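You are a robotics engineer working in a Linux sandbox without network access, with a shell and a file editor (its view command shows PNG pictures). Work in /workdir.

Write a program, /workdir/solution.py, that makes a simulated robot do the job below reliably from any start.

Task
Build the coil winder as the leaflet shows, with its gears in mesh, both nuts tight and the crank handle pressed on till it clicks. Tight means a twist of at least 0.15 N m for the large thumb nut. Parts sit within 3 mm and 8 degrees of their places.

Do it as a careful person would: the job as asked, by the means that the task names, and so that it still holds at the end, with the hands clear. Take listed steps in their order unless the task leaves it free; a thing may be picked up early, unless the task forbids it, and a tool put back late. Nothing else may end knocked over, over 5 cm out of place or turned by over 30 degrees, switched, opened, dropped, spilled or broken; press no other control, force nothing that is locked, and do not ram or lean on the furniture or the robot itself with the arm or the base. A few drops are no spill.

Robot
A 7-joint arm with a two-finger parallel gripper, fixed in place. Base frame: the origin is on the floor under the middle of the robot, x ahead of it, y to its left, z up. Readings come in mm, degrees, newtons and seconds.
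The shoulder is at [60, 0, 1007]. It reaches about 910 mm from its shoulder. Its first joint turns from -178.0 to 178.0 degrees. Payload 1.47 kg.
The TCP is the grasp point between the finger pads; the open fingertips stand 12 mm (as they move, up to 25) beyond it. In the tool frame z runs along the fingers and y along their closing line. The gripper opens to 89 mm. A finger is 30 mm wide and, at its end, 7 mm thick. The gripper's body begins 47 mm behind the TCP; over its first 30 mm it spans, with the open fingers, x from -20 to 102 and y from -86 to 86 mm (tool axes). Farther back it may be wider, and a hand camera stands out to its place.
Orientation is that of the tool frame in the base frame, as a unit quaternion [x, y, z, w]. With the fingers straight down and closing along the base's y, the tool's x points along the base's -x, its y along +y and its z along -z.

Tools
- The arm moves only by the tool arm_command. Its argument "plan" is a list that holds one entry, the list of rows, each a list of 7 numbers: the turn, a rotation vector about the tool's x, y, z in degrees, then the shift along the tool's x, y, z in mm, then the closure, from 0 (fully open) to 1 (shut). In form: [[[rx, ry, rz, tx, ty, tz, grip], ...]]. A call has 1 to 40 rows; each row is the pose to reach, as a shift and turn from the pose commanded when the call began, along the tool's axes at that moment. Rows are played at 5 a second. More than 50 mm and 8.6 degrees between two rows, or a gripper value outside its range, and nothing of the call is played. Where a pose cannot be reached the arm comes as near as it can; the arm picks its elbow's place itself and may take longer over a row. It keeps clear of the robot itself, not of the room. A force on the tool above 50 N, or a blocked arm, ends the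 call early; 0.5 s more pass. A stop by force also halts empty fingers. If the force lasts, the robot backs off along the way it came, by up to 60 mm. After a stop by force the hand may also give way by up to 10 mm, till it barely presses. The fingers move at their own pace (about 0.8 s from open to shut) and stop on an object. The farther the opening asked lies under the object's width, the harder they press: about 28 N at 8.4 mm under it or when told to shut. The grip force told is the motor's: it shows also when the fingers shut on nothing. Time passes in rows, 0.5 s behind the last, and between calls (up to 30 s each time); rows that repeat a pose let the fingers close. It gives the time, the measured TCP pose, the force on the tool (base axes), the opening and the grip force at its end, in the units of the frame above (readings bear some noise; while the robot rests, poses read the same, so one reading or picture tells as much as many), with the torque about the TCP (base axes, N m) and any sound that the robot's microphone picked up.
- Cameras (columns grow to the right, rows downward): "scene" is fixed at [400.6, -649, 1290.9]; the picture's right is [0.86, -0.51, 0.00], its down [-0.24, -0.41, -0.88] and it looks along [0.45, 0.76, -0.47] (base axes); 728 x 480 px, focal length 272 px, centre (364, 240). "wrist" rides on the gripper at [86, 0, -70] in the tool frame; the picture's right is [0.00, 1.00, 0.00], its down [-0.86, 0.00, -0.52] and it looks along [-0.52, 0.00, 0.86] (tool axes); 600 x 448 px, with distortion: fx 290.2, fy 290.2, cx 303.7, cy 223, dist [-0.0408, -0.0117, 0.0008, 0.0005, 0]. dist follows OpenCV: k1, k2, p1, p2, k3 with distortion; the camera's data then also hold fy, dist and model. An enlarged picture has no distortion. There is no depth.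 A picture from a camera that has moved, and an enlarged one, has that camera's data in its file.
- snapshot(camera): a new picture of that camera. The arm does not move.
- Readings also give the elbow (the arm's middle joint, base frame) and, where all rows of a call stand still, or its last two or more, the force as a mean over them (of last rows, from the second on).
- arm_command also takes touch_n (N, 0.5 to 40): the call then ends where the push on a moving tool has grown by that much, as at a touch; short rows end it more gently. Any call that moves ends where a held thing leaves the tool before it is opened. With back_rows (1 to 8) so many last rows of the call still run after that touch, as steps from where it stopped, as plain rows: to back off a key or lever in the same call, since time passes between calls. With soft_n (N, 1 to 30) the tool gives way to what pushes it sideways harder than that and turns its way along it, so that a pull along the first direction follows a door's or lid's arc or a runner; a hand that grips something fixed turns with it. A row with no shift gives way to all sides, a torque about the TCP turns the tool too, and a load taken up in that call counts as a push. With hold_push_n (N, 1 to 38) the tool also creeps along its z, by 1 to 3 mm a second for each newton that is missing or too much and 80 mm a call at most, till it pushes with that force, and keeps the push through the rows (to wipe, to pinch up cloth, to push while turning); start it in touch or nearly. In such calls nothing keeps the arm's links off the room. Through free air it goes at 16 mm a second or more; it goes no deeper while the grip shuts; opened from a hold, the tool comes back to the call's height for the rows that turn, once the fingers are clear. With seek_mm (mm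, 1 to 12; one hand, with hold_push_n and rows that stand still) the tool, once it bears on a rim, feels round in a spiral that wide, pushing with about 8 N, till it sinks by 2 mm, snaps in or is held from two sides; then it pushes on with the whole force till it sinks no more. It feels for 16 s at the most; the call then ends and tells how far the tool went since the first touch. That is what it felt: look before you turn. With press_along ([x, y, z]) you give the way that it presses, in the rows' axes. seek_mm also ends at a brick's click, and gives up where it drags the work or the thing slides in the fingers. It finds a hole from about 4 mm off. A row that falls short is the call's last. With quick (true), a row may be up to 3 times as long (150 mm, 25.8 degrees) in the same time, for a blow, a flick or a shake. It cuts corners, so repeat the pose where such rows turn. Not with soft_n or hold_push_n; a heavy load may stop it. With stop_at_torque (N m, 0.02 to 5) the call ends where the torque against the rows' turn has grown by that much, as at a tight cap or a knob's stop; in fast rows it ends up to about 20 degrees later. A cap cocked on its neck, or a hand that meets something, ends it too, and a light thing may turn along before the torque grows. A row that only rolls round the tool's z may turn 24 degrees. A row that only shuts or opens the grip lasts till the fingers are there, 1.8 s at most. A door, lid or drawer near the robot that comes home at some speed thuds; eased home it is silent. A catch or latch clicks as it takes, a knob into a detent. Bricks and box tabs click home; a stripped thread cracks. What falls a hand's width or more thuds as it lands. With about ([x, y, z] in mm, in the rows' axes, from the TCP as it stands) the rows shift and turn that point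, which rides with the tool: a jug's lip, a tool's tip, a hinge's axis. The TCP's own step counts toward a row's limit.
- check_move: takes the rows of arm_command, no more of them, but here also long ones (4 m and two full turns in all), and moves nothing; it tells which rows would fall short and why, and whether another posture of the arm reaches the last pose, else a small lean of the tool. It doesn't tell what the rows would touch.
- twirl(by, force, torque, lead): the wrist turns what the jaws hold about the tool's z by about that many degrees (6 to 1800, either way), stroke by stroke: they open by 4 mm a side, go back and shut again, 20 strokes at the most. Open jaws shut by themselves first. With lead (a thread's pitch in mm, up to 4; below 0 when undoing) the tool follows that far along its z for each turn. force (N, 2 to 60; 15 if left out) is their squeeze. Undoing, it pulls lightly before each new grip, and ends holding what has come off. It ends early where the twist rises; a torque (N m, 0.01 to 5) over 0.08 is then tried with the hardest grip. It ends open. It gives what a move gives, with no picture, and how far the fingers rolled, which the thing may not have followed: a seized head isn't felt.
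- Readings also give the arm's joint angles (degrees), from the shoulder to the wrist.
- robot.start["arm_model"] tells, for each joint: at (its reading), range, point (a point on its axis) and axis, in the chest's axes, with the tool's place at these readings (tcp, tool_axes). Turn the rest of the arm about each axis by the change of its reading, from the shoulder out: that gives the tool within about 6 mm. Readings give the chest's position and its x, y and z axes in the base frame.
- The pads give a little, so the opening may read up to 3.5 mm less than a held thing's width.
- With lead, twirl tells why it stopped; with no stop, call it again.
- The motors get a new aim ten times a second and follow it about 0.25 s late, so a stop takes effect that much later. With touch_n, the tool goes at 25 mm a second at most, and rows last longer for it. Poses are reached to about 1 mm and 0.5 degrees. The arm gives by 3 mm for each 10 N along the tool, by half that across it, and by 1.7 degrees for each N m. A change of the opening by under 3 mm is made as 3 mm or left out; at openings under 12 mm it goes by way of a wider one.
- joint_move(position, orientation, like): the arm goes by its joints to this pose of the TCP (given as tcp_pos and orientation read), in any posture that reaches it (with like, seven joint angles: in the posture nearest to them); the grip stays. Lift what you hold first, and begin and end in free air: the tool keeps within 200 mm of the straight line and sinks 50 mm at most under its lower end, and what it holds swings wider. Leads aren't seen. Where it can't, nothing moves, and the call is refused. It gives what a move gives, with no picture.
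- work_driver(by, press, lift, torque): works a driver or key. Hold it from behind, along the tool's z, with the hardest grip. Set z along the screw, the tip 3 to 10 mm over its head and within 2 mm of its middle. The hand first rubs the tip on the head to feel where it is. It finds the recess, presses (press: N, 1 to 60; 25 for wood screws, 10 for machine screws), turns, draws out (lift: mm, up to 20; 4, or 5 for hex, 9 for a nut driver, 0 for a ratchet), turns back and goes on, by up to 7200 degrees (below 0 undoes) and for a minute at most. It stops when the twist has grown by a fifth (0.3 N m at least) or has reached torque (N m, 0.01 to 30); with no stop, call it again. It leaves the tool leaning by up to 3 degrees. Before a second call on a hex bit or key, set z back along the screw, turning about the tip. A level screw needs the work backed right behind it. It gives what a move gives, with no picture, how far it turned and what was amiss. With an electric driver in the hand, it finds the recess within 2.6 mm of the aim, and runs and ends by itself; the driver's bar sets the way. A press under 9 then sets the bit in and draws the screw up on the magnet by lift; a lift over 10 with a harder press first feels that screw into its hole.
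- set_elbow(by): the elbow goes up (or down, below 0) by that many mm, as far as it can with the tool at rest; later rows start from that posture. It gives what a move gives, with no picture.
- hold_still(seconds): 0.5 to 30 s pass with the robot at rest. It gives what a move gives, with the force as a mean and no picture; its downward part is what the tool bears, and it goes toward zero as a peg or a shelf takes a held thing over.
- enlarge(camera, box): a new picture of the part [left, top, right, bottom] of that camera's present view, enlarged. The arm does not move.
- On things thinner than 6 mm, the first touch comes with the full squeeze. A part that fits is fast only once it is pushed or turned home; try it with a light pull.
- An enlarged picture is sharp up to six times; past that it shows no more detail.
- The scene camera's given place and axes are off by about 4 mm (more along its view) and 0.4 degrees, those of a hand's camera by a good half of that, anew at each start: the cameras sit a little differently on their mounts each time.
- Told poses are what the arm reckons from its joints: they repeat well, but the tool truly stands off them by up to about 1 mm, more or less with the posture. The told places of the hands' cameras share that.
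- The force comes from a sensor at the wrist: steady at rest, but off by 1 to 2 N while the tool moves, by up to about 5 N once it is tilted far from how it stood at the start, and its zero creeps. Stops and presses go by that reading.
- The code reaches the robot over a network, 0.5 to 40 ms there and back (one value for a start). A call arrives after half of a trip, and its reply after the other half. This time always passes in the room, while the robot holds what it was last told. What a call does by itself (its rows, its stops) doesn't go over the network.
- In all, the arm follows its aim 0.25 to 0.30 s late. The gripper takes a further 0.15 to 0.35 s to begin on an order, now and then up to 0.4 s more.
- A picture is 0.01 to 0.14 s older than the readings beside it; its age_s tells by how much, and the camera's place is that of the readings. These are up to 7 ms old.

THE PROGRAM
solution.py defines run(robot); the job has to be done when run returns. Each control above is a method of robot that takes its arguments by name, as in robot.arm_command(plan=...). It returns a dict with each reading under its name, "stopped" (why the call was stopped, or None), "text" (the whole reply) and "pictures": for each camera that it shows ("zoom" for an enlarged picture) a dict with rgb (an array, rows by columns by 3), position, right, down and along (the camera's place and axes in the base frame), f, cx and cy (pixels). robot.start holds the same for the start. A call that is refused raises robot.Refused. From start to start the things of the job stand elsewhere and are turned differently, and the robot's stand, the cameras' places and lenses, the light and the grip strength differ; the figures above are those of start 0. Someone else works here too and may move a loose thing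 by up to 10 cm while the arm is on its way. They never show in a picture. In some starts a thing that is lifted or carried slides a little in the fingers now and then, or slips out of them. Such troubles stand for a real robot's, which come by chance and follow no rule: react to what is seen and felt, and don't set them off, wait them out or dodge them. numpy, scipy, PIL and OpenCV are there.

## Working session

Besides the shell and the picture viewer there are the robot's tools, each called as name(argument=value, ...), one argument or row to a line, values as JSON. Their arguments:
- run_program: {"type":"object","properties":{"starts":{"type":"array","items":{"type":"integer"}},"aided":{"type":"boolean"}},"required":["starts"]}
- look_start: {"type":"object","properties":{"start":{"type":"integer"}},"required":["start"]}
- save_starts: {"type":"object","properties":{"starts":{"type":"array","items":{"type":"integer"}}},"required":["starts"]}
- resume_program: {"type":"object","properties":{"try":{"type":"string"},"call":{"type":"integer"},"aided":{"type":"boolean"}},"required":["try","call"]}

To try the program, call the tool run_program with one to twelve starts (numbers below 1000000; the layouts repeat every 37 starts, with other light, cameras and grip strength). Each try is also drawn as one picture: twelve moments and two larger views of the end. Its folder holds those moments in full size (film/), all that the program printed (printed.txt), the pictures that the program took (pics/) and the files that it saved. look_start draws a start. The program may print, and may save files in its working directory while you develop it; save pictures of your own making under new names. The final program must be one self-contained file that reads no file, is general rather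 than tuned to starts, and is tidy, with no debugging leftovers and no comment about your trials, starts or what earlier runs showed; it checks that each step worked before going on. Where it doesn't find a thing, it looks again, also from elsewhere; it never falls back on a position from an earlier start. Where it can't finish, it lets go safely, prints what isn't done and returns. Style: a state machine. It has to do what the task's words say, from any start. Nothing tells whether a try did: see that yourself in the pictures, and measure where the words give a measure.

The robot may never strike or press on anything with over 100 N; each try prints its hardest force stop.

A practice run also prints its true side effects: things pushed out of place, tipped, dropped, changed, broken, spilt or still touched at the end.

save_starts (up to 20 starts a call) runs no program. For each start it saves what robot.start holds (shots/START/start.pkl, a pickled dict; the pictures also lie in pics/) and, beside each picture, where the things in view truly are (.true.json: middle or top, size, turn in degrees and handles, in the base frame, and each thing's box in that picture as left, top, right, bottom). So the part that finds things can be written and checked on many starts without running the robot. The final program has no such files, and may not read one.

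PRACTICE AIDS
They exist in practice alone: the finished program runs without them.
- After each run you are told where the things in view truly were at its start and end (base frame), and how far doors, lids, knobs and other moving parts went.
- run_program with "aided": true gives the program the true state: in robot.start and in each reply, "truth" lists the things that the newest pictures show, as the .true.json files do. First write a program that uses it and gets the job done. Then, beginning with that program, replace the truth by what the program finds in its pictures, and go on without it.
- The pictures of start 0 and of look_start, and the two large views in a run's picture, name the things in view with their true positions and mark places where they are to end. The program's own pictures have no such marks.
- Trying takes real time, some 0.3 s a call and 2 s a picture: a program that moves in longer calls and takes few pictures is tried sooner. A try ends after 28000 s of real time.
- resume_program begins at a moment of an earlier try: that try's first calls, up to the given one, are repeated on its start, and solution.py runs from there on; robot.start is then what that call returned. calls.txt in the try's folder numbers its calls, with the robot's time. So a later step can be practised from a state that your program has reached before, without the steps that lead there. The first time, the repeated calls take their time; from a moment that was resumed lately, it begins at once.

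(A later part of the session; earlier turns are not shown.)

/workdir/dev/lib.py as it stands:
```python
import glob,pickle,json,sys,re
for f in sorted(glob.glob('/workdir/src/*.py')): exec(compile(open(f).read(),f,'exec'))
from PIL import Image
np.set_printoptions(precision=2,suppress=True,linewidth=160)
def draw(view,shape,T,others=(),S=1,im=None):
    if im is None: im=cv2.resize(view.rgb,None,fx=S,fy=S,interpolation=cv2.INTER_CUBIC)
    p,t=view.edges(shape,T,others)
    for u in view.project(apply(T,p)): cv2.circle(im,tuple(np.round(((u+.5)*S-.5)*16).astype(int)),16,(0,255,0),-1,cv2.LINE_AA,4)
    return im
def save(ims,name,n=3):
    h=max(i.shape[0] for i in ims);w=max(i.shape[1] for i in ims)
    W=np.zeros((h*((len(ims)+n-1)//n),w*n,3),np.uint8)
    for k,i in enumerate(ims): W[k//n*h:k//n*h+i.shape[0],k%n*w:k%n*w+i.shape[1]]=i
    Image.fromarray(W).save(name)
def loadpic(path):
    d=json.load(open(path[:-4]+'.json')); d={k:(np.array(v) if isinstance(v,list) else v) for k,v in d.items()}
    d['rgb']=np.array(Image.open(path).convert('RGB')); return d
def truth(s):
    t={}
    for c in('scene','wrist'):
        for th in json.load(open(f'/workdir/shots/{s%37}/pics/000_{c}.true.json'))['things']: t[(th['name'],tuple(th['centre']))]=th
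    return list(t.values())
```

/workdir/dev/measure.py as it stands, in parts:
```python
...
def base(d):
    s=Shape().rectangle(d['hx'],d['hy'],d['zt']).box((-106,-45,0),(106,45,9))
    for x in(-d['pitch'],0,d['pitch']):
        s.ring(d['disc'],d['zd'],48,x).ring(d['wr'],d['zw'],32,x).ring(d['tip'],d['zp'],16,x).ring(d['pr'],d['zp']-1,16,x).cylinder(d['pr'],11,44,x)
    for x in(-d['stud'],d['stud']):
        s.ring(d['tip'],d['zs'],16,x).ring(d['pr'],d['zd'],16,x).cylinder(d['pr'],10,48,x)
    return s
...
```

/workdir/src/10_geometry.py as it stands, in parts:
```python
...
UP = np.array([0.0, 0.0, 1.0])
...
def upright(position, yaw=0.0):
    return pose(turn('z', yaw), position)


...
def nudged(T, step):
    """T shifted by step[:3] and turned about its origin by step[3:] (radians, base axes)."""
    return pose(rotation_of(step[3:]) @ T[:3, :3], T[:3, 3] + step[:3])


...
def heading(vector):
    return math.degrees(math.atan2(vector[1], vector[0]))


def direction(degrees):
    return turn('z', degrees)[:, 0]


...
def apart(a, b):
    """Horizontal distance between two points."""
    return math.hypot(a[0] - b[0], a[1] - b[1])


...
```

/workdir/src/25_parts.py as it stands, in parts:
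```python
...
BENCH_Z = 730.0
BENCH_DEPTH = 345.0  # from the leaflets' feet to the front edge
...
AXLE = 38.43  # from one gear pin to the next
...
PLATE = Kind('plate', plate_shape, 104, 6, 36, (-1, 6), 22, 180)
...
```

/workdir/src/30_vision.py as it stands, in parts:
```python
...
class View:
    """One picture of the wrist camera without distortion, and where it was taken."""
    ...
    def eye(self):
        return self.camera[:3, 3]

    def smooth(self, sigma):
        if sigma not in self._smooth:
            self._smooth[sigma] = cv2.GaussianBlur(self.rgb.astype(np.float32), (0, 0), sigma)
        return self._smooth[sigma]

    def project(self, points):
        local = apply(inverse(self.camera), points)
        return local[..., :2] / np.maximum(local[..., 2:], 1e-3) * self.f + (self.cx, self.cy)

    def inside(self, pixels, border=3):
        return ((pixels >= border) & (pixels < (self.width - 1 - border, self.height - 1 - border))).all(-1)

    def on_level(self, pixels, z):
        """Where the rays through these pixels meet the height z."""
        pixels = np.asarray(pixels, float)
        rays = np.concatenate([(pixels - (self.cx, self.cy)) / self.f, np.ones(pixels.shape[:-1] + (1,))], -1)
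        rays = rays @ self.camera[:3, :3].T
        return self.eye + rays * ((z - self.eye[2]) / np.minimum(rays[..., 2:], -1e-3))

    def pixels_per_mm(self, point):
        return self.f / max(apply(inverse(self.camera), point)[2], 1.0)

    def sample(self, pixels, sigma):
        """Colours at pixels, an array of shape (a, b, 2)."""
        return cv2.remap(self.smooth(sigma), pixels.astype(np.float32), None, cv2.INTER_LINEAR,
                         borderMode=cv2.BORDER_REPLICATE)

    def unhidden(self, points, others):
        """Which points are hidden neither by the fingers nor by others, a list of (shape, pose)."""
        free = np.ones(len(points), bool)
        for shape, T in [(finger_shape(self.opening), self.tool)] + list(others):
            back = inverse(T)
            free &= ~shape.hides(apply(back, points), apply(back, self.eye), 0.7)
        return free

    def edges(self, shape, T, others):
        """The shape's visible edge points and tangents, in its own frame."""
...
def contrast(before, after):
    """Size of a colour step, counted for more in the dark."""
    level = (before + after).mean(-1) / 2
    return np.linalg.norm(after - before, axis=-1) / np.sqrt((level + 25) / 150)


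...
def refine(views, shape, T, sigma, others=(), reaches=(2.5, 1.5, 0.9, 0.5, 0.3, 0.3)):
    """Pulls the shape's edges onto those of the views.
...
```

View /tmp/m.png

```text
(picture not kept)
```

```bash
cd /workdir
cat > src/35_finding.py <<'E'
# ---------------------------------------------------------------- finding things

HUES = {'red': (340, 369), 'orange': (9, 31), 'yellow': (31, 65), 'teal': (160, 198),
        'blue': (205, 243), 'purple': (248, 295)}


class Wall:
    """The line along the feet of the leaflets, which stand behind the work."""

    def __init__(self, angle, distance):
        self.normal, self.distance = direction(angle), distance

    def gap(self, points):
        """How far the points are in front of the line."""
        return self.distance - np.asarray(points)[..., :2] @ self.normal[:2]


def find_wall(views):
    """The longest straight step from the grey bench up to white card."""
    def best_line(angles, distances, half):
        scores = np.zeros((len(angles), len(distances)))
        for row, angle in enumerate(angles):
            along = np.arange(-600, 900, 12.0)[None, :, None] * direction(angle + 90)
            line = distances[:, None, None] * direction(angle) + along + BENCH_Z * UP
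            for view in views:
                front, back = (view.project(line + s * half * direction(angle)) for s in (-1, 1))
                seen = view.inside(front) & view.inside(back)
                front, back = (view.sample(p, 0.7).min(-1) + 5 for p in (front, back))
                scores[row] += (np.clip(back / front - 1.1, -0.1, 0.25) * seen * (front > 60)).sum(1)
        row, column = np.unravel_index(scores.argmax(), scores.shape)
        return angles[row], distances[column]

    angle, distance = best_line(np.arange(-60, 91, 1.5), np.arange(500, 1000, 5.0), 7.0)
    return Wall(*best_line(angle + np.arange(-2, 2.1, 0.25), distance + np.arange(-20, 21.0), 3.0))


class Blob:
    """A patch that stands out from the bench; doubt grows with a slanted or cut-off view of it."""

    def __init__(self, colour, outline, area, doubt):
        self.colour, self.area, self.doubt = colour, area, doubt
        centre, size, angle = cv2.minAreaRect(outline[:, :2].astype(np.float32))
        self.centre = np.array([*centre, BENCH_Z])
        self.length, self.width = max(size), min(size)
        self.angle = angle if size[0] > size[1] else angle + 90

    def distance(self, point):
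        """From the point to the patch's edge, below zero inside it."""
        axis, half = direction(self.angle), (self.length - self.width) / 2
        nearest = self.centre + axis * np.clip((point - self.centre) @ axis, -half, half)
        return apart(point, nearest) - self.width / 2


def colour_masks(view, bench):
    """Masks by colour name, with the bench taken as neutral grey."""
    image = view.smooth(0.7)
    image = image / np.median(image[bench], axis=0)
    hue, saturation, value = cv2.split(cv2.cvtColor(image.astype(np.float32), cv2.COLOR_RGB2HSV))
    masks = {}
    for name, (low, high) in HUES.items():
        least = 0.5 if name == 'blue' else 0.22
        masks[name] = ((hue - low) % 360 < high - low) & (saturation > least) & (saturation * value > 0.13)
    grey = image.mean(-1)
    small = cv2.resize(np.where(bench & (saturation < 0.2), grey, 1.0), None, fx=0.25, fy=0.25,
                       interpolation=cv2.INTER_AREA)
    window = int(np.clip(9 * view.f / (view.eye[2] - BENCH_Z), 6, 25)) * 2 + 1
    around = cv2.medianBlur(np.clip(small * 120, 0, 255).astype(np.uint8), window)
    around = cv2.resize(around, (view.width, view.height)).astype(np.float32) / 120
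    masks['white'] = (grey > 1.16 * around) & (saturation < 0.16) & bench
    masks['black'] = (value < 0.58 * around) & (saturation * value < 0.16) & bench
    return masks


def find_blobs(view, wall, others=()):
    """The patches on the bench in this view, leaving out what others, a list of (shape, pose), hide."""
    grid = np.stack(np.meshgrid(np.arange(2, view.width + 2, 4), np.arange(2, view.height + 2, 4)), -1)
    ground = view.on_level(grid, BENCH_Z)
    free = view.unhidden(ground.reshape(-1, 3), others).reshape(grid.shape[:2])
    free = cv2.erode(free.astype(np.uint8), np.ones((3, 3))) > 0
    free &= np.linalg.norm(ground - view.eye, axis=-1) < 2.2 * (view.eye[2] - BENCH_Z)

    def full(mask):
        return np.repeat(np.repeat(mask, 4, 0), 4, 1)[:view.height, :view.width]

    gap = wall.gap(ground)
    bench = full(free & (gap > 7) & (gap < BENCH_DEPTH - 4))
    near = full(free & (gap > 3) & (gap < BENCH_DEPTH + 30))
    if bench.sum() < 2000:
        return []
    border = cv2.erode(near.astype(np.uint8), np.ones((5, 5)), borderValue=0) == 0
    blobs = []
    for colour, mask in colour_masks(view, bench).items():
        mask = cv2.morphologyEx((mask & near).astype(np.uint8), cv2.MORPH_CLOSE, np.ones((3, 3)))
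        for contour in cv2.findContours(mask, cv2.RETR_EXTERNAL, cv2.CHAIN_APPROX_NONE)[0]:
            pixels = contour[:, 0]
            if len(pixels) < 12:
                continue
            outline = view.on_level(pixels, BENCH_Z + (26 if colour == 'white' else 13))
            area = cv2.contourArea(outline[:, :2].astype(np.float32))
            if area > 90:
                slant = apart(outline.mean(0), view.eye) / (view.eye[2] - BENCH_Z)
                blobs.append(Blob(colour, outline, area, slant + 2.0 * border[pixels[:, 1], pixels[:, 0]].any()))
    coloured = [b for b in blobs if b.colour in HUES]
    return coloured + [b for b in blobs if b.colour not in HUES and b.length < 60 and b.width > 9
                       and all(c.distance(b.centre) > 7 for c in coloured)]


def merge_blobs(blobs):
    """Keeps the best sighting of each patch."""
    kept = []
    for blob in sorted(blobs, key=lambda b: b.doubt):
        if all(k.colour != blob.colour or k.distance(blob.centre) > 6 for k in kept):
            kept.append(blob)
    return kept


def base_guesses(blobs):
    """Poses at which an orange, a teal and a yellow spot lie in a row as on the base."""
    spots = [[b for b in blobs if b.colour == colour and b.length < 45] for colour in ('orange', 'teal', 'yellow')]
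    guesses = []
    for first, middle, last in itertools.product(*spots):
        error = abs(apart(first.centre, last.centre) - 2 * AXLE) + apart((first.centre + last.centre) / 2, middle.centre)
        if error < 14:
            guesses.append((error, upright(middle.centre, heading(last.centre - first.centre))))
    return [T for _, T in sorted(guesses, key=lambda g: g[0])]


def edge_scores(view, shape, T, steps, others, blur):
    """How well the shape's edges lie on those of the view, for T nudged by each of steps."""
    points, tangents = view.edges(shape, T, others)
    if len(points) < 12:
        return np.zeros(len(steps))
    every = max(1, len(points) // 150)
    arms, tangents = points[::every] @ T[:3, :3].T, tangents[::every] @ T[:3, :3].T
    turns = Rotation.from_rotvec(steps[:, 3:]).as_matrix().transpose(0, 2, 1)
    pixels, normals = view.normals(arms @ turns + (T[:3, 3] + steps[:, :3])[:, None], tangents @ turns)
    span = max(1.0, round(2 * blur * view.pixels_per_mm(T[:3, 3])) / 2)
    before, after = (view.sample(pixels + s * span * normals, 0.6 * span) for s in (-1, 1))
    return (np.sqrt(np.minimum(contrast(before, after), 70.0) / 70.0) * view.inside(pixels)).mean(1)


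def search(view, shape, T, others, blur, *sweeps):
    """The best pose on a grid; each sweep is a step (6 numbers) and the multiples of it to try."""
    steps = np.zeros((1, 6))
    for step, multiples in sweeps:
        steps = (steps[:, None] + np.outer(multiples, step)[None]).reshape(-1, 6)
    scores = np.concatenate([edge_scores(view, shape, T, steps[k:k + 2000], others, blur)
                             for k in range(0, len(steps), 2000)])
    return nudged(T, steps[scores.argmax()])


def slide(axis, reach, step):
    return np.r_[axis, 0, 0, 0], np.arange(-round(reach / step), round(reach / step) + 1) * step


def swing(axis, reach, step):
    return np.r_[0, 0, 0, np.radians(axis)], np.arange(-round(reach / step), round(reach / step) + 1) * step


def slides(reach, step):
    return slide((1, 0, 0), reach, step), slide((0, 1, 0), reach, step)


def fit_standing(view, kind, T, reach, others=(), turned=True):
    """Measures a part that stands upright within reach of T; turned says that its yaw is unknown."""
    if kind is PLATE:
        T = search(view, kind.shape, T, others, 1.5, *slides(reach, 1.5), swing(UP, 6, 1.0))
    elif turned or not kind.period:
        T = search(view, kind.rough, T, others, 0.8, *slides(reach, 0.8))
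        if kind.period:
            T = search(view, kind.shape, T, others, 0.5, *slides(1.2, 0.6), swing(UP, kind.period / 2, 1.5))
    else:
        T = search(view, kind.shape, T, others, 0.6, *slides(reach, 0.6), swing(UP, 6, 1.5))
    sigma = (3, 3, 1.0, 0.01, 0.01, 5 if kind.period else 0.01)
    return refine([view], kind.shape, T, sigma, others, (1.2, 0.8, 0.5, 0.3, 0.3))
E
cat > /tmp/t.py <<'E'
exec(open('/workdir/dev/lib.py').read())
import time
G=pickle.load(open('/workdir/runs/006_start0/data.pkl','rb'))['scene']; v=View(G,np.eye(4),0)
for foot,apex in (((363,281),(431.6,7.4)),):
    f=v.on_level(foot,732); r=v.on_level(apex,0)-v.eye; print('fin',f,v.eye+r*(f[1]-v.eye[1])/r[1])
COL={'orange crank gear':'orange','teal double gear':'teal','purple riser':'purple','yellow spindle gear':'yellow','walnut top plate':'orange','white pillar':'white','red hand wheel':'red','blue bobbin':'blue','large thumb nut':'yellow','black crank handle':'black'}
stats={}
def check(s,V,brief):
    t=time.time(); w=find_wall(V); t1=time.time()-t
    B=merge_blobs([b for v in V for b in find_blobs(v,w)]); g=base_guesses(B); used=set(); miss=[]
    T=truth(s); bc=T[0]['centre']
    for th in T:
        if th['name'] not in COL: continue
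        c=[b for b in B if b.colour==COL[th['name']] and apart(b.centre,th['centre'])<(14 if 'plate' not in th['name'] else 40)]
        if not c:
            p=np.array([th['centre']],float)
            if any(v.inside(v.project(p),15)[0] and v.unhidden(p,[])[0] for v in V): miss.append(th['name'][:12])
            continue
        used|={id(b) for b in c}
        if c[0].doubt<2: stats.setdefault(th['name'],[]).append((c[0].area,c[0].length,c[0].width,apart(c[0].centre,th['centre'])))
    ex=[f'{b.colour[:3]}{int(b.area)}@{b.centre[:2].astype(int)}' for b in B if id(b) not in used and apart(b.centre,bc)>50]
    print(s,'wall',round(heading(w.normal),1),w.distance,round(t1,1),'base',[round(apart(x[:3,3],bc),1) for x in g],'miss',miss,'extra',len(ex),'' if brief else ex)
for s in (5,19,11,2): check(s,[View(p,np.eye(4),89) for p in pickle.load(open(f'/workdir/runs/008_start{s}/survey.pkl','rb'))],False)
for s in range(20): check(s,[View(pickle.load(open(f'/workdir/shots/{s}/start.pkl','rb'))['pictures']['wrist'],np.eye(4),89)],True)
for k,a in stats.items(): a=np.array(a); print(k,len(a),a.min(0).round(),np.median(a,0).round(),a.max(0).round())
E
python3 /tmp/t.py
```

```text
fin [685.18 -13.57 732.  ] [744.32 -13.57 933.7 ]
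5 wall 45.5 774.0 2.0 base [4.3] miss [] extra 21 ['whi774@[113 516]', 'yel148@[753 239]', 'whi123@[ 864 -127]', 'yel4165@[157 621]', 'whi124@[ 895 -157]', 'yel146@[810 187]', 'whi128@[ 925 -188]', 'whi359@[125 545]', 'red183@[930 -16]', 'blu134@[959 -45]', 'yel141@[721 235]', 'blu168@[980  11]', 'yel212@[810 156]', 'whi234@[171 516]', 'bla386@[-23 652]', 'yel148@[648 -65]', 'yel596@[513  67]', 'yel861@[443 148]', 'red311@[720   6]', 'red154@[967  14]', 'bla369@[481 432]']
19 wall 0.8 724.0 2.0 base [1.5] miss [] extra 32 ['whi132@[412 661]', 'yel149@[658 -33]', 'yel137@[656  44]', 'yel90@[633  55]', 'whi219@[ 646 -247]', 'red218@[ 588 -273]', 'red96@[ 641 -278]', 'yel102@[676  57]', 'blu136@[ 635 -288]', 'blu154@[ 588 -314]', 'whi134@[ 472 -297]', 'red111@[ 640 -322]', 'blu167@[ 635 -334]', 'yel482@[ 588 -358]', 'red94@[ 638 -367]', 'whi133@[ 472 -340]', 'blu189@[ 635 -380]', 'bla142@[ 592 -383]', 'red111@[ 637 -412]', 'whi129@[ 472 -383]', 'blu185@[ 634 -425]', 'bla144@[ 591 -423]', 'yel113@[678 -48]', 'bla126@[418 597]', 'whi142@[ 472 -427]', 'yel163@[635 -49]', 'yel1044@[348 576]', 'yel1240@[351 644]', 'blu104@[651 154]', 'whi163@[704 645]', 'yel1038@[468 675]', 'bla214@[ 668 -502]']
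11 wall 45.0 722.0 2.0 base [2.9] miss [] extra 27 ['whi129@[ 792 -131]', 'whi313@[ 86 528]', 'whi123@[ 823 -162]', 'yel129@[710 223]', 'yel3053@[119 621]', 'whi129@[ 854 -194]', 'whi643@[102 581]', 'red164@[855 -21]', 'yel123@[754 159]', 'yel408@[914 -79]', 'whi130@[ 884 -224]', 'blu110@[905   6]', 'blu125@[937 -25]', 'blu138@[969 -57]', 'yel124@[746 132]', 'whi116@[-230  806]', 'yel272@[684 219]', 'red134@[897   3]', 'blu148@[906  -7]', 'bla286@[-53 619]', 'whi134@[219 517]', 'whi202@[-194  909]', 'whi1221@[258 321]', 'whi225@[403 186]', 'yel92@[561 327]', 'bla941@[-57 649]', 'whi535@[469 143]']
2 wall 0.0 675.0 2.0 base [2.3] miss [] extra 46 ['yel149@[605 -59]', 'whi494@[372 617]', 'bla239@[ 662 -122]', 'yel125@[593  16]', 'yel91@[628 -73]', 'yel109@[612  35]', 'red102@[ 592 -331]', 'red269@[ 539 -325]', 'blu147@[ 592 -342]', 'blu197@[ 539 -367]', 'yel93@[567  33]', 'red129@[ 592 -375]', 'blu151@[ 592 -387]', 'whi137@[ 426 -347]', 'yel581@[ 538 -412]', 'red138@[ 592 -419]', 'whi143@[ 426 -390]', 'blu161@[ 592 -433]', 'bla118@[399 542]', 'bla170@[ 544 -434]', 'red122@[ 590 -463]', 'whi157@[ 426 -434]', 'yel99@[584 -73]', 'blu200@[ 586 -477]', 'bla172@[ 542 -478]', 'blu99@[525 289]', 'whi187@[373 599]', 'whi141@[ 431 -478]', 'whi172@[ 669 -227]', 'bla345@[664 -26]', 'bla293@[ 663 -229]', 'yel762@[304 546]', 'bla191@[662  15]', 'whi192@[ 669 -277]', 'bla262@[ 663 -283]', 'bla97@[665  65]', 'whi161@[669  80]', 'bla275@[ 663 -336]', 'yel1917@[330 612]', 'bla106@[662 117]', 'bla188@[ 662 -382]', 'whi252@[664 600]', 'bla494@[662 162]', 'yel1861@[461 658]', 'bla122@[661 252]', 'ora136@[483 374]']
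0 wall -0.5 681.0 0.3 base [1.7] miss [] extra 16 
1 wall 44.8 683.0 0.3 base [4.1] miss [] extra 2 
2 wall -0.2 676.0 0.3 base [] miss ['teal double ', 'black crank '] extra 7 
3 wall 0.5 783.0 0.3 base [1.8] miss ['walnut top p'] extra 11 
4 wall 0.2 631.0 0.3 base [1.5] miss [] extra 4 
5 wall 45.2 770.0 0.3 base [7.1] miss [] extra 19 
6 wall 45.2 686.0 0.3 base [3.4] miss [] extra 4 
7 wall -0.2 629.0 0.3 base [] miss [] extra 6 
8 wall 0.0 679.0 0.3 base [0.9] miss [] extra 6 
9 wall 45.2 678.0 0.3 base [1.9] miss [] extra 6 
10 wall 44.5 686.0 0.3 base [] miss [] extra 24 
11 wall 44.8 727.0 0.3 base [0.9] miss [] extra 5 
12 wall 0.2 679.0 0.3 base [1.4] miss [] extra 5 
13 wall 0.0 720.0 0.3 base [5.8] miss [] extra 3 
14 wall -0.5 777.0 0.3 base [3.7] miss ['blue bobbin'] extra 6 
15 wall 0.0 676.0 0.3 base [1.2] miss [] extra 21 
16 wall -0.2 723.0 0.3 base [8.2] miss [] extra 11 
17 wall -0.8 730.0 0.3 base [2.8] miss [] extra 1 
18 wall 45.5 775.0 0.3 base [0.1] miss [] extra 3 
19 wall -0.2 731.0 0.3 base [5.7] miss [] extra 25 
orange crank gear 14 [2268.   54.   54.    0.] [2669.   59.   57.    4.] [3484.   94.   60.   11.]
teal double gear 10 [2326.   55.   54.    2.] [2707.   60.   57.    4.] [2999.   65.   60.    9.]
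purple riser 16 [220.  17.  14.   1.] [269.  22.  16.   4.] [327.  26.  17.  12.]
yellow spindle gear 17 [510.  25.  25.   0.] [817.  40.  29.   3.] [1250.   63.   30.    6.]
walnut top plate 8 [7084.  205.   38.    1.] [7749.  208.   42.    4.] [8396.  214.   44.    6.]
white pillar 34 [234.  18.  15.   0.] [285.  19.  18.   3.] [363.  31.  20.   8.]
red hand wheel 20 [2794.   59.   58.    2.] [2998.   64.   60.    3.] [3534.   72.   66.   12.]
blue bobbin 18 [101.  12.  11.   2.] [1325.   49.   34.    7.] [2230.   79.   39.   14.]
large thumb nut 35 [393.  22.  22.   1.] [545.  29.  24.   3.] [696.  39.  25.  12.]
black crank handle 18 [259.  26.  16.   1.] [350.  29.  19.   6.] [621.  36.  29.  13.]
```

```bash
cd /workdir; ls; ls src dev runs; cat dev/build.sh; wc -l src/*.py
```

```text
__pycache__
dev
pics
runs
shots
solution.py
src
start0
dev:
base.py
build.sh
cal0.pkl
kin.py
lib.py
measure.py
mont.py
x_survey.py

runs:
002_start0
003_start0
004_start0
005_start0
006_start0
007_start19
007_start5
008_start11
008_start19
008_start2
008_start5

src:
00_head.py
10_geometry.py
20_shapes.py
25_parts.py
30_vision.py
35_finding.py
50_arm.py
#!/bin/bash
# build.sh [extra.py ...]: concatenates src into solution.py (extras are appended and may override run)
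cd /workdir
python3 - "$@" <<'P'
import sys,glob
fs=sorted(glob.glob('src/*.py'))+sys.argv[1:]
parts=[open(f).read().strip('\n') for f in fs]
open('solution.py','w').write('\n\n\n'.join(parts)+'\n')
P
python3 -m py_compile solution.py && wc -l solution.py
    9 src/00_head.py
   90 src/10_geometry.py
   93 src/20_shapes.py
  130 src/25_parts.py
  154 src/30_vision.py
  175 src/35_finding.py
  107 src/50_arm.py
  758 total
```

```bash
cd /workdir; cat src/00_head.py src/10_geometry.py src/20_shapes.py src/25_parts.py
```

```text
"""Builds the coil winder of the leaflet."""
import functools
import itertools
import math

import cv2
import numpy as np
from scipy.optimize import least_squares
from scipy.spatial.transform import Rotation
# ---------------------------------------------------------------- poses (4 x 4, mm)

UP = np.array([0.0, 0.0, 1.0])


def pose(rotation=None, position=(0.0, 0.0, 0.0)):
    T = np.eye(4)
    if rotation is not None:
        T[:3, :3] = rotation
    T[:3, 3] = position
    return T


def turn(axis, degrees):
    """Rotation matrix about 'x', 'y' or 'z'."""
    c, s = math.cos(math.radians(degrees)), math.sin(math.radians(degrees))
    return np.array({'x': [[1, 0, 0], [0, c, -s], [0, s, c]],
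                     'y': [[c, 0, s], [0, 1, 0], [-s, 0, c]],
                     'z': [[c, -s, 0], [s, c, 0], [0, 0, 1]]}[axis], float)


def upright(position, yaw=0.0):
    return pose(turn('z', yaw), position)


def inverse(T):
    return pose(T[:3, :3].T, -T[:3, :3].T @ T[:3, 3])


def apply(T, points):
    return np.asarray(points, float) @ T[:3, :3].T + T[:3, 3]


def shifted(T, offset):
    """T moved by an offset in the base frame."""
    return pose(T[:3, :3], T[:3, 3] + offset)


def spun(T, degrees, centre):
    """T turned about the vertical through centre."""
    R = turn('z', degrees)
    return pose(R @ T[:3, :3], centre + R @ (T[:3, 3] - centre))


def rotation_of(vector):
    return cv2.Rodrigues(np.asarray(vector, float))[0]


def vector_of(rotation):
    return Rotation.from_matrix(rotation).as_rotvec()


def nudged(T, step):
    """T shifted by step[:3] and turned about its origin by step[3:] (radians, base axes)."""
    return pose(rotation_of(step[3:]) @ T[:3, :3], T[:3, 3] + step[:3])


def difference(A, B):
    """The step that nudges B onto A."""
    return np.r_[A[:3, 3] - B[:3, 3], vector_of(A[:3, :3] @ B[:3, :3].T)]


def heading(vector):
    return math.degrees(math.atan2(vector[1], vector[0]))


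def direction(degrees):
    return turn('z', degrees)[:, 0]


def yaw_of(T):
    return heading(T[:3, 0])


def tilt_of(T):
    return math.degrees(math.acos(np.clip(T[2, 2], -1.0, 1.0)))


def wrap(degrees, period=360.0):
    return (degrees + period / 2) % period - period / 2


def apart(a, b):
    """Horizontal distance between two points."""
    return math.hypot(a[0] - b[0], a[1] - b[1])


def hand_rotation(yaw, lean=0.0):
    """Fingers down with the camera towards `yaw`; `lean` swings the fingertips to the camera's side."""
    return turn('z', yaw) @ turn('x', 180) @ turn('y', lean)
# ---------------------------------------------------------------- shapes


class Shape:
    """A rigid thing as the camera sees it: sharp edges, round walls and the solids that hide them."""

    def __init__(self):
        self.points = np.zeros((0, 3))
        self.tangents = np.zeros((0, 3))
        self.walls = []
        self.cylinders = []
        self.boxes = []

    def _add(self, points, tangents):
        self.points = np.r_[self.points, points]
        self.tangents = np.r_[self.tangents, tangents]
        return self

    def ring(self, radius, z, count=40, x=0.0, y=0.0):
        a = np.arange(count) * 2 * np.pi / count
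        return self._add(np.c_[x + radius * np.cos(a), y + radius * np.sin(a), np.full(count, z)],
                         np.c_[-np.sin(a), np.cos(a), np.zeros(count)])

    def line(self, start, end, count, margin=0.15):
        start, end = np.array(start, float), np.array(end, float)
        along = np.linspace(margin, 1 - margin, count)[:, None] if count > 1 else np.array([[0.5]])
        tangent = (end - start) / np.linalg.norm(end - start)
        return self._add(start + along * (end - start), np.tile(tangent, (count, 1)))

    def hexagon(self, across_flats, z, down_to=None):
        """A hexagon with a corner on the x axis, and its upright edges as far as down_to."""
        corners = [direction(60 * k) * across_flats / math.sqrt(3) for k in range(7)]
        for a, b in zip(corners, corners[1:]):
            self.line(a + z * UP, b + z * UP, 8)
            if down_to is not None:
                self.line(a + z * UP, a + down_to * UP, 5)
        return self

    def rectangle(self, half_x, half_y, z):
        for side in (-1, 1):
            self.line((-half_x, side * half_y, z), (half_x, side * half_y, z), 50, 0.03)
            self.line((side * half_x, -half_y, z), (side * half_x, half_y, z), 20, 0.08)
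        return self

    def teeth(self, count, z, flank):
        """The flanks of a gear with a tooth on the x axis; flank lists (radius, half thickness)."""
        for k, side in itertools.product(range(count), (-1, 1)):
            corners = [turn('z', 360 * k / count) @ (r, side * half, z) for r, half in flank]
            for a, b in zip(corners, corners[1:]):
                self.line(a, b, 1)
        return self

    def cylinder(self, radius, z0, z1, x=0.0, y=0.0, outline=True):
        self.cylinders.append((x, y, radius, z0, z1))
        if outline:
            self.walls.append((x, y, radius, z0, z1))
        return self

    def box(self, low, high):
        self.boxes.append((np.array(low, float), np.array(high, float)))
        return self

    def edges(self, eye):
        """Edge points and their tangents, with the outlines of the round walls as seen from eye."""
        points, tangents = [self.points], [self.tangents]
        for x, y, radius, z0, z1 in self.walls:
            distance = math.hypot(eye[0] - x, eye[1] - y)
            if distance < 1.5 * radius:
                continue
            z = np.linspace(z0 + 0.5, z1 - 0.5, 14 if z1 - z0 > 5.5 else 3)
            for side in (-1, 1):
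                a = math.atan2(eye[1] - y, eye[0] - x) + side * math.acos(radius / distance)
                rim = [x + radius * math.cos(a), y + radius * math.sin(a)]
                points.append(np.c_[np.tile(rim, (len(z), 1)), z])
                tangents.append(np.tile(UP, (len(z), 1)))
        return np.concatenate(points), np.concatenate(tangents)

    def hides(self, points, eye, grow):
        """Which points the solids, grown by `grow`, hide from eye (all in the shape's frame)."""
        ray = eye - points
        ray[np.abs(ray) < 1e-9] = 1e-9
        hidden = np.zeros(len(points), bool)
        for x, y, radius, z0, z1 in self.cylinders:
            a, b = (z0 - grow - points[:, 2]) / ray[:, 2], (z1 + grow - points[:, 2]) / ray[:, 2]
            near, far = np.maximum(np.minimum(a, b), 0), np.minimum(np.maximum(a, b), 1)
            offset, flat = points[:, :2] - (x, y), ray[:, :2]
            closest = np.clip(-(offset * flat).sum(1) / (flat * flat).sum(1), near, far)
            miss = np.linalg.norm(offset + closest[:, None] * flat, axis=1)
            hidden |= (near < far) & (miss < radius + grow)
        for low, high in self.boxes:
            a, b = (low - grow - points) / ray, (high + grow - points) / ray
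            hidden |= np.maximum(np.minimum(a, b).max(1), 0) < np.minimum(np.maximum(a, b).min(1), 1)
        return hidden
# ---------------------------------------------------------------- the kit (mm; origins at the middle of the foot)

BENCH_Z = 730.0
BENCH_DEPTH = 345.0  # from the leaflets' feet to the front edge
LEAFLET_TOP = 1000.0
AXLE = 38.43  # from one gear pin to the next
STUD = 88.1  # from the middle of the base to a stud
CRANK = 20.0  # from the middle of the wheel to its pin
BIG_FLANK = ((23.6, 1.66), (25.0, 1.66), (26.5, 1.22), (28.0, 0.6))
SMALL_FLANK = ((10.2, 1.6), (11.0, 1.7), (12.3, 1.45), (13.6, 0.6))


def base_shape():
    """The orange pin is on the -x side."""
    shape = Shape().box((-106, -45, 0), (106, 45, 12))
    for x in (-AXLE, 0.0, AXLE):
        shape.ring(14.2, 12, 48, x).ring(6.9, 13, 24, x).cylinder(3, 13, 45, x)
        shape.ring(3, 44.8, 16, x).ring(2, 45.8, 16, x)
    for x in (-STUD, STUD):
        shape.ring(3, 12, 16, x).cylinder(3, 12, 44, x).cylinder(2.6, 44, 50.5, x, outline=False)
        shape.ring(2, 50.7, 24, x)
    return shape


def gear_shape(teeth, z, keyed):
    """A gear's upper face; without keyed, only what looks the same however it is turned."""
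    flank, root = (BIG_FLANK, 23.5) if teeth == 26 else (SMALL_FLANK, 9.5)
    shape = Shape().cylinder(flank[-1][0], z - 10, z, outline=False)
    if not keyed:
        return shape.ring(root, z, 60).ring(flank[-1][0] - 0.6, z, 30)
    if teeth == 26:
        for k in range(6):
            shape.ring(3.5, z, 14, *(16 * direction(60 * k)[:2]))
    return shape.teeth(teeth, z, flank)


def shaft_gear_shape(teeth, shoulder, keyed=True):
    top = shoulder + 12
    shape = gear_shape(teeth, 10, keyed).cylinder(8, 10, shoulder - 0.5).cylinder(6, shoulder, top, outline=False)
    shape.ring(8, 10).ring(8, shoulder - 0.6).ring(3.08, top, 32)
    return shape.hexagon(12.08, top, shoulder) if keyed else shape.ring(6.4, top, 24)


def double_gear_shape(keyed=True):
    return gear_shape(26, 22, keyed).ring(3.08, 22, 32).cylinder(13.7, 0, 12, outline=False)


def riser_shape():
    return Shape().ring(7.6, 12).ring(3.55, 12, 24).ring(8, 11.55).ring(8, 0).cylinder(8, 0, 11.6)


def pillar_shape():
    return Shape().ring(8.6, 26, 48).ring(9, 25.6, 48).ring(3.2, 25.6, 24).ring(9, 0.4).cylinder(9, 0, 25.6)


def nut_shape():
    shape = Shape().ring(10.9, 13, 48).ring(3.6, 13, 24).ring(11.45, 12.5).ring(11.45, 3.3)
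    return shape.cylinder(11.45, 3.2, 12.6).cylinder(9, 0, 3.2, outline=False)


def plate_shape():
    shape = Shape().box((-102, -18, 0), (102, 18, 6)).rectangle(102, 18, 6).ring(3.55, 6, 24)
    for side in (-1, 1):
        shape.ring(8.55, 6, 40, side * AXLE).ring(3.55, 6, 24, side * STUD)
    return shape


def wheel_shape(keyed=True):
    shape = Shape().ring(28, 12, 60).ring(29, 11, 60).ring(29, 0.3, 60).cylinder(29, 0, 11)
    shape.cylinder(28, 11, 12, outline=False)
    if not keyed:
        return shape.ring(6.6, 12, 24)
    return shape.hexagon(12.45, 12).ring(2, 26, 20, CRANK).ring(3, 12, 16, CRANK).cylinder(3, 12, 25, CRANK)


def bobbin_shape(keyed=True):
    shape = Shape().cylinder(12, 3, 29).ring(12, 3)
    for z in (0, 29):
        shape.ring(19, z, 48).ring(19, z + 3, 48).cylinder(19, z, z + 3)
    return shape.hexagon(12.45, 32) if keyed else shape.ring(6.6, 32, 24)


def handle_shape():
    shape = Shape().cylinder(8, 0, 16.3).cylinder(9, 19.6, 24.7).cylinder(7.8, 16.3, 19.6, outline=False)
    return shape.cylinder(6.5, 24.7, 27, outline=False).ring(8, 0).ring(9, 24.7).ring(6.6, 27).ring(8, 16.3)


class Kind:
    """A sort of part.

    period is its symmetry about its axis in degrees (0 if round); the fingers take it across
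    `width`, between the heights in `band`; `hue` is its colour in degrees.
    """

    def __init__(self, name, build, radius, height, width, band, hue, period=0):
        self.name, self.radius, self.height, self.width = name, radius, height, width
        self.band, self.hue, self.period = band, hue, period
        self.shape = build()
        self.rough = build(keyed=False) if period and name != 'plate' else self.shape


ORANGE = Kind('orange gear', functools.partial(shaft_gear_shape, 26, 32.5), 28, 44.5, 16, (15, 32), 22, 180)
TEAL = Kind('teal gear', double_gear_shape, 28, 22, 55.7, (10.5, 22), 180, 180)
YELLOW = Kind('yellow gear', functools.partial(shaft_gear_shape, 12, 20.5), 13.7, 32.5, 16, (11.5, 20), 50, 60)
RISER = Kind('riser', riser_shape, 8, 12, 16, (2, 12), 262)
PILLAR = Kind('pillar', pillar_shape, 9, 26, 18, (8, 26), 'white')
PLATE = Kind('plate', plate_shape, 104, 6, 36, (-1, 6), 22, 180)
NUT = Kind('nut', nut_shape, 11.5, 13, 23, (3, 13), 43)
WHEEL = Kind('wheel', wheel_shape, 29, 26, 58, (1.8, 11), 357, 360)
BOBBIN = Kind('bobbin', bobbin_shape, 19, 32, 38, (1.5, 32), 220, 60)
HANDLE = Kind('handle', handle_shape, 9, 27, 17, (5, 25), 'black')
BASE = base_shape()

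# ---------------------------------------------------------------- the hand

FULL_OPENING = 88.8


def tip_reach(opening):
    """How far the fingertips stand beyond the TCP."""
    return 24.9 - 54 + math.sqrt(54 ** 2 - (opening / 2 - 10) ** 2)


@functools.lru_cache(maxsize=None)
def finger_shape(opening):
    shape, tip, half = Shape(), tip_reach(opening), opening / 2
    for width, thickness, start, end in ((15, 7, 0, 20), (15, 14, 20, 40), (18, 30, 40, 56), (20, 46, 56, 100)):
        shape.box((-width, half, tip - end), (width, half + thickness, tip - start))
        shape.box((-width, -half - thickness, tip - end), (width, -half, tip - start))
    return shape.box((-35, -70, -110), (35, 70, -50))
```

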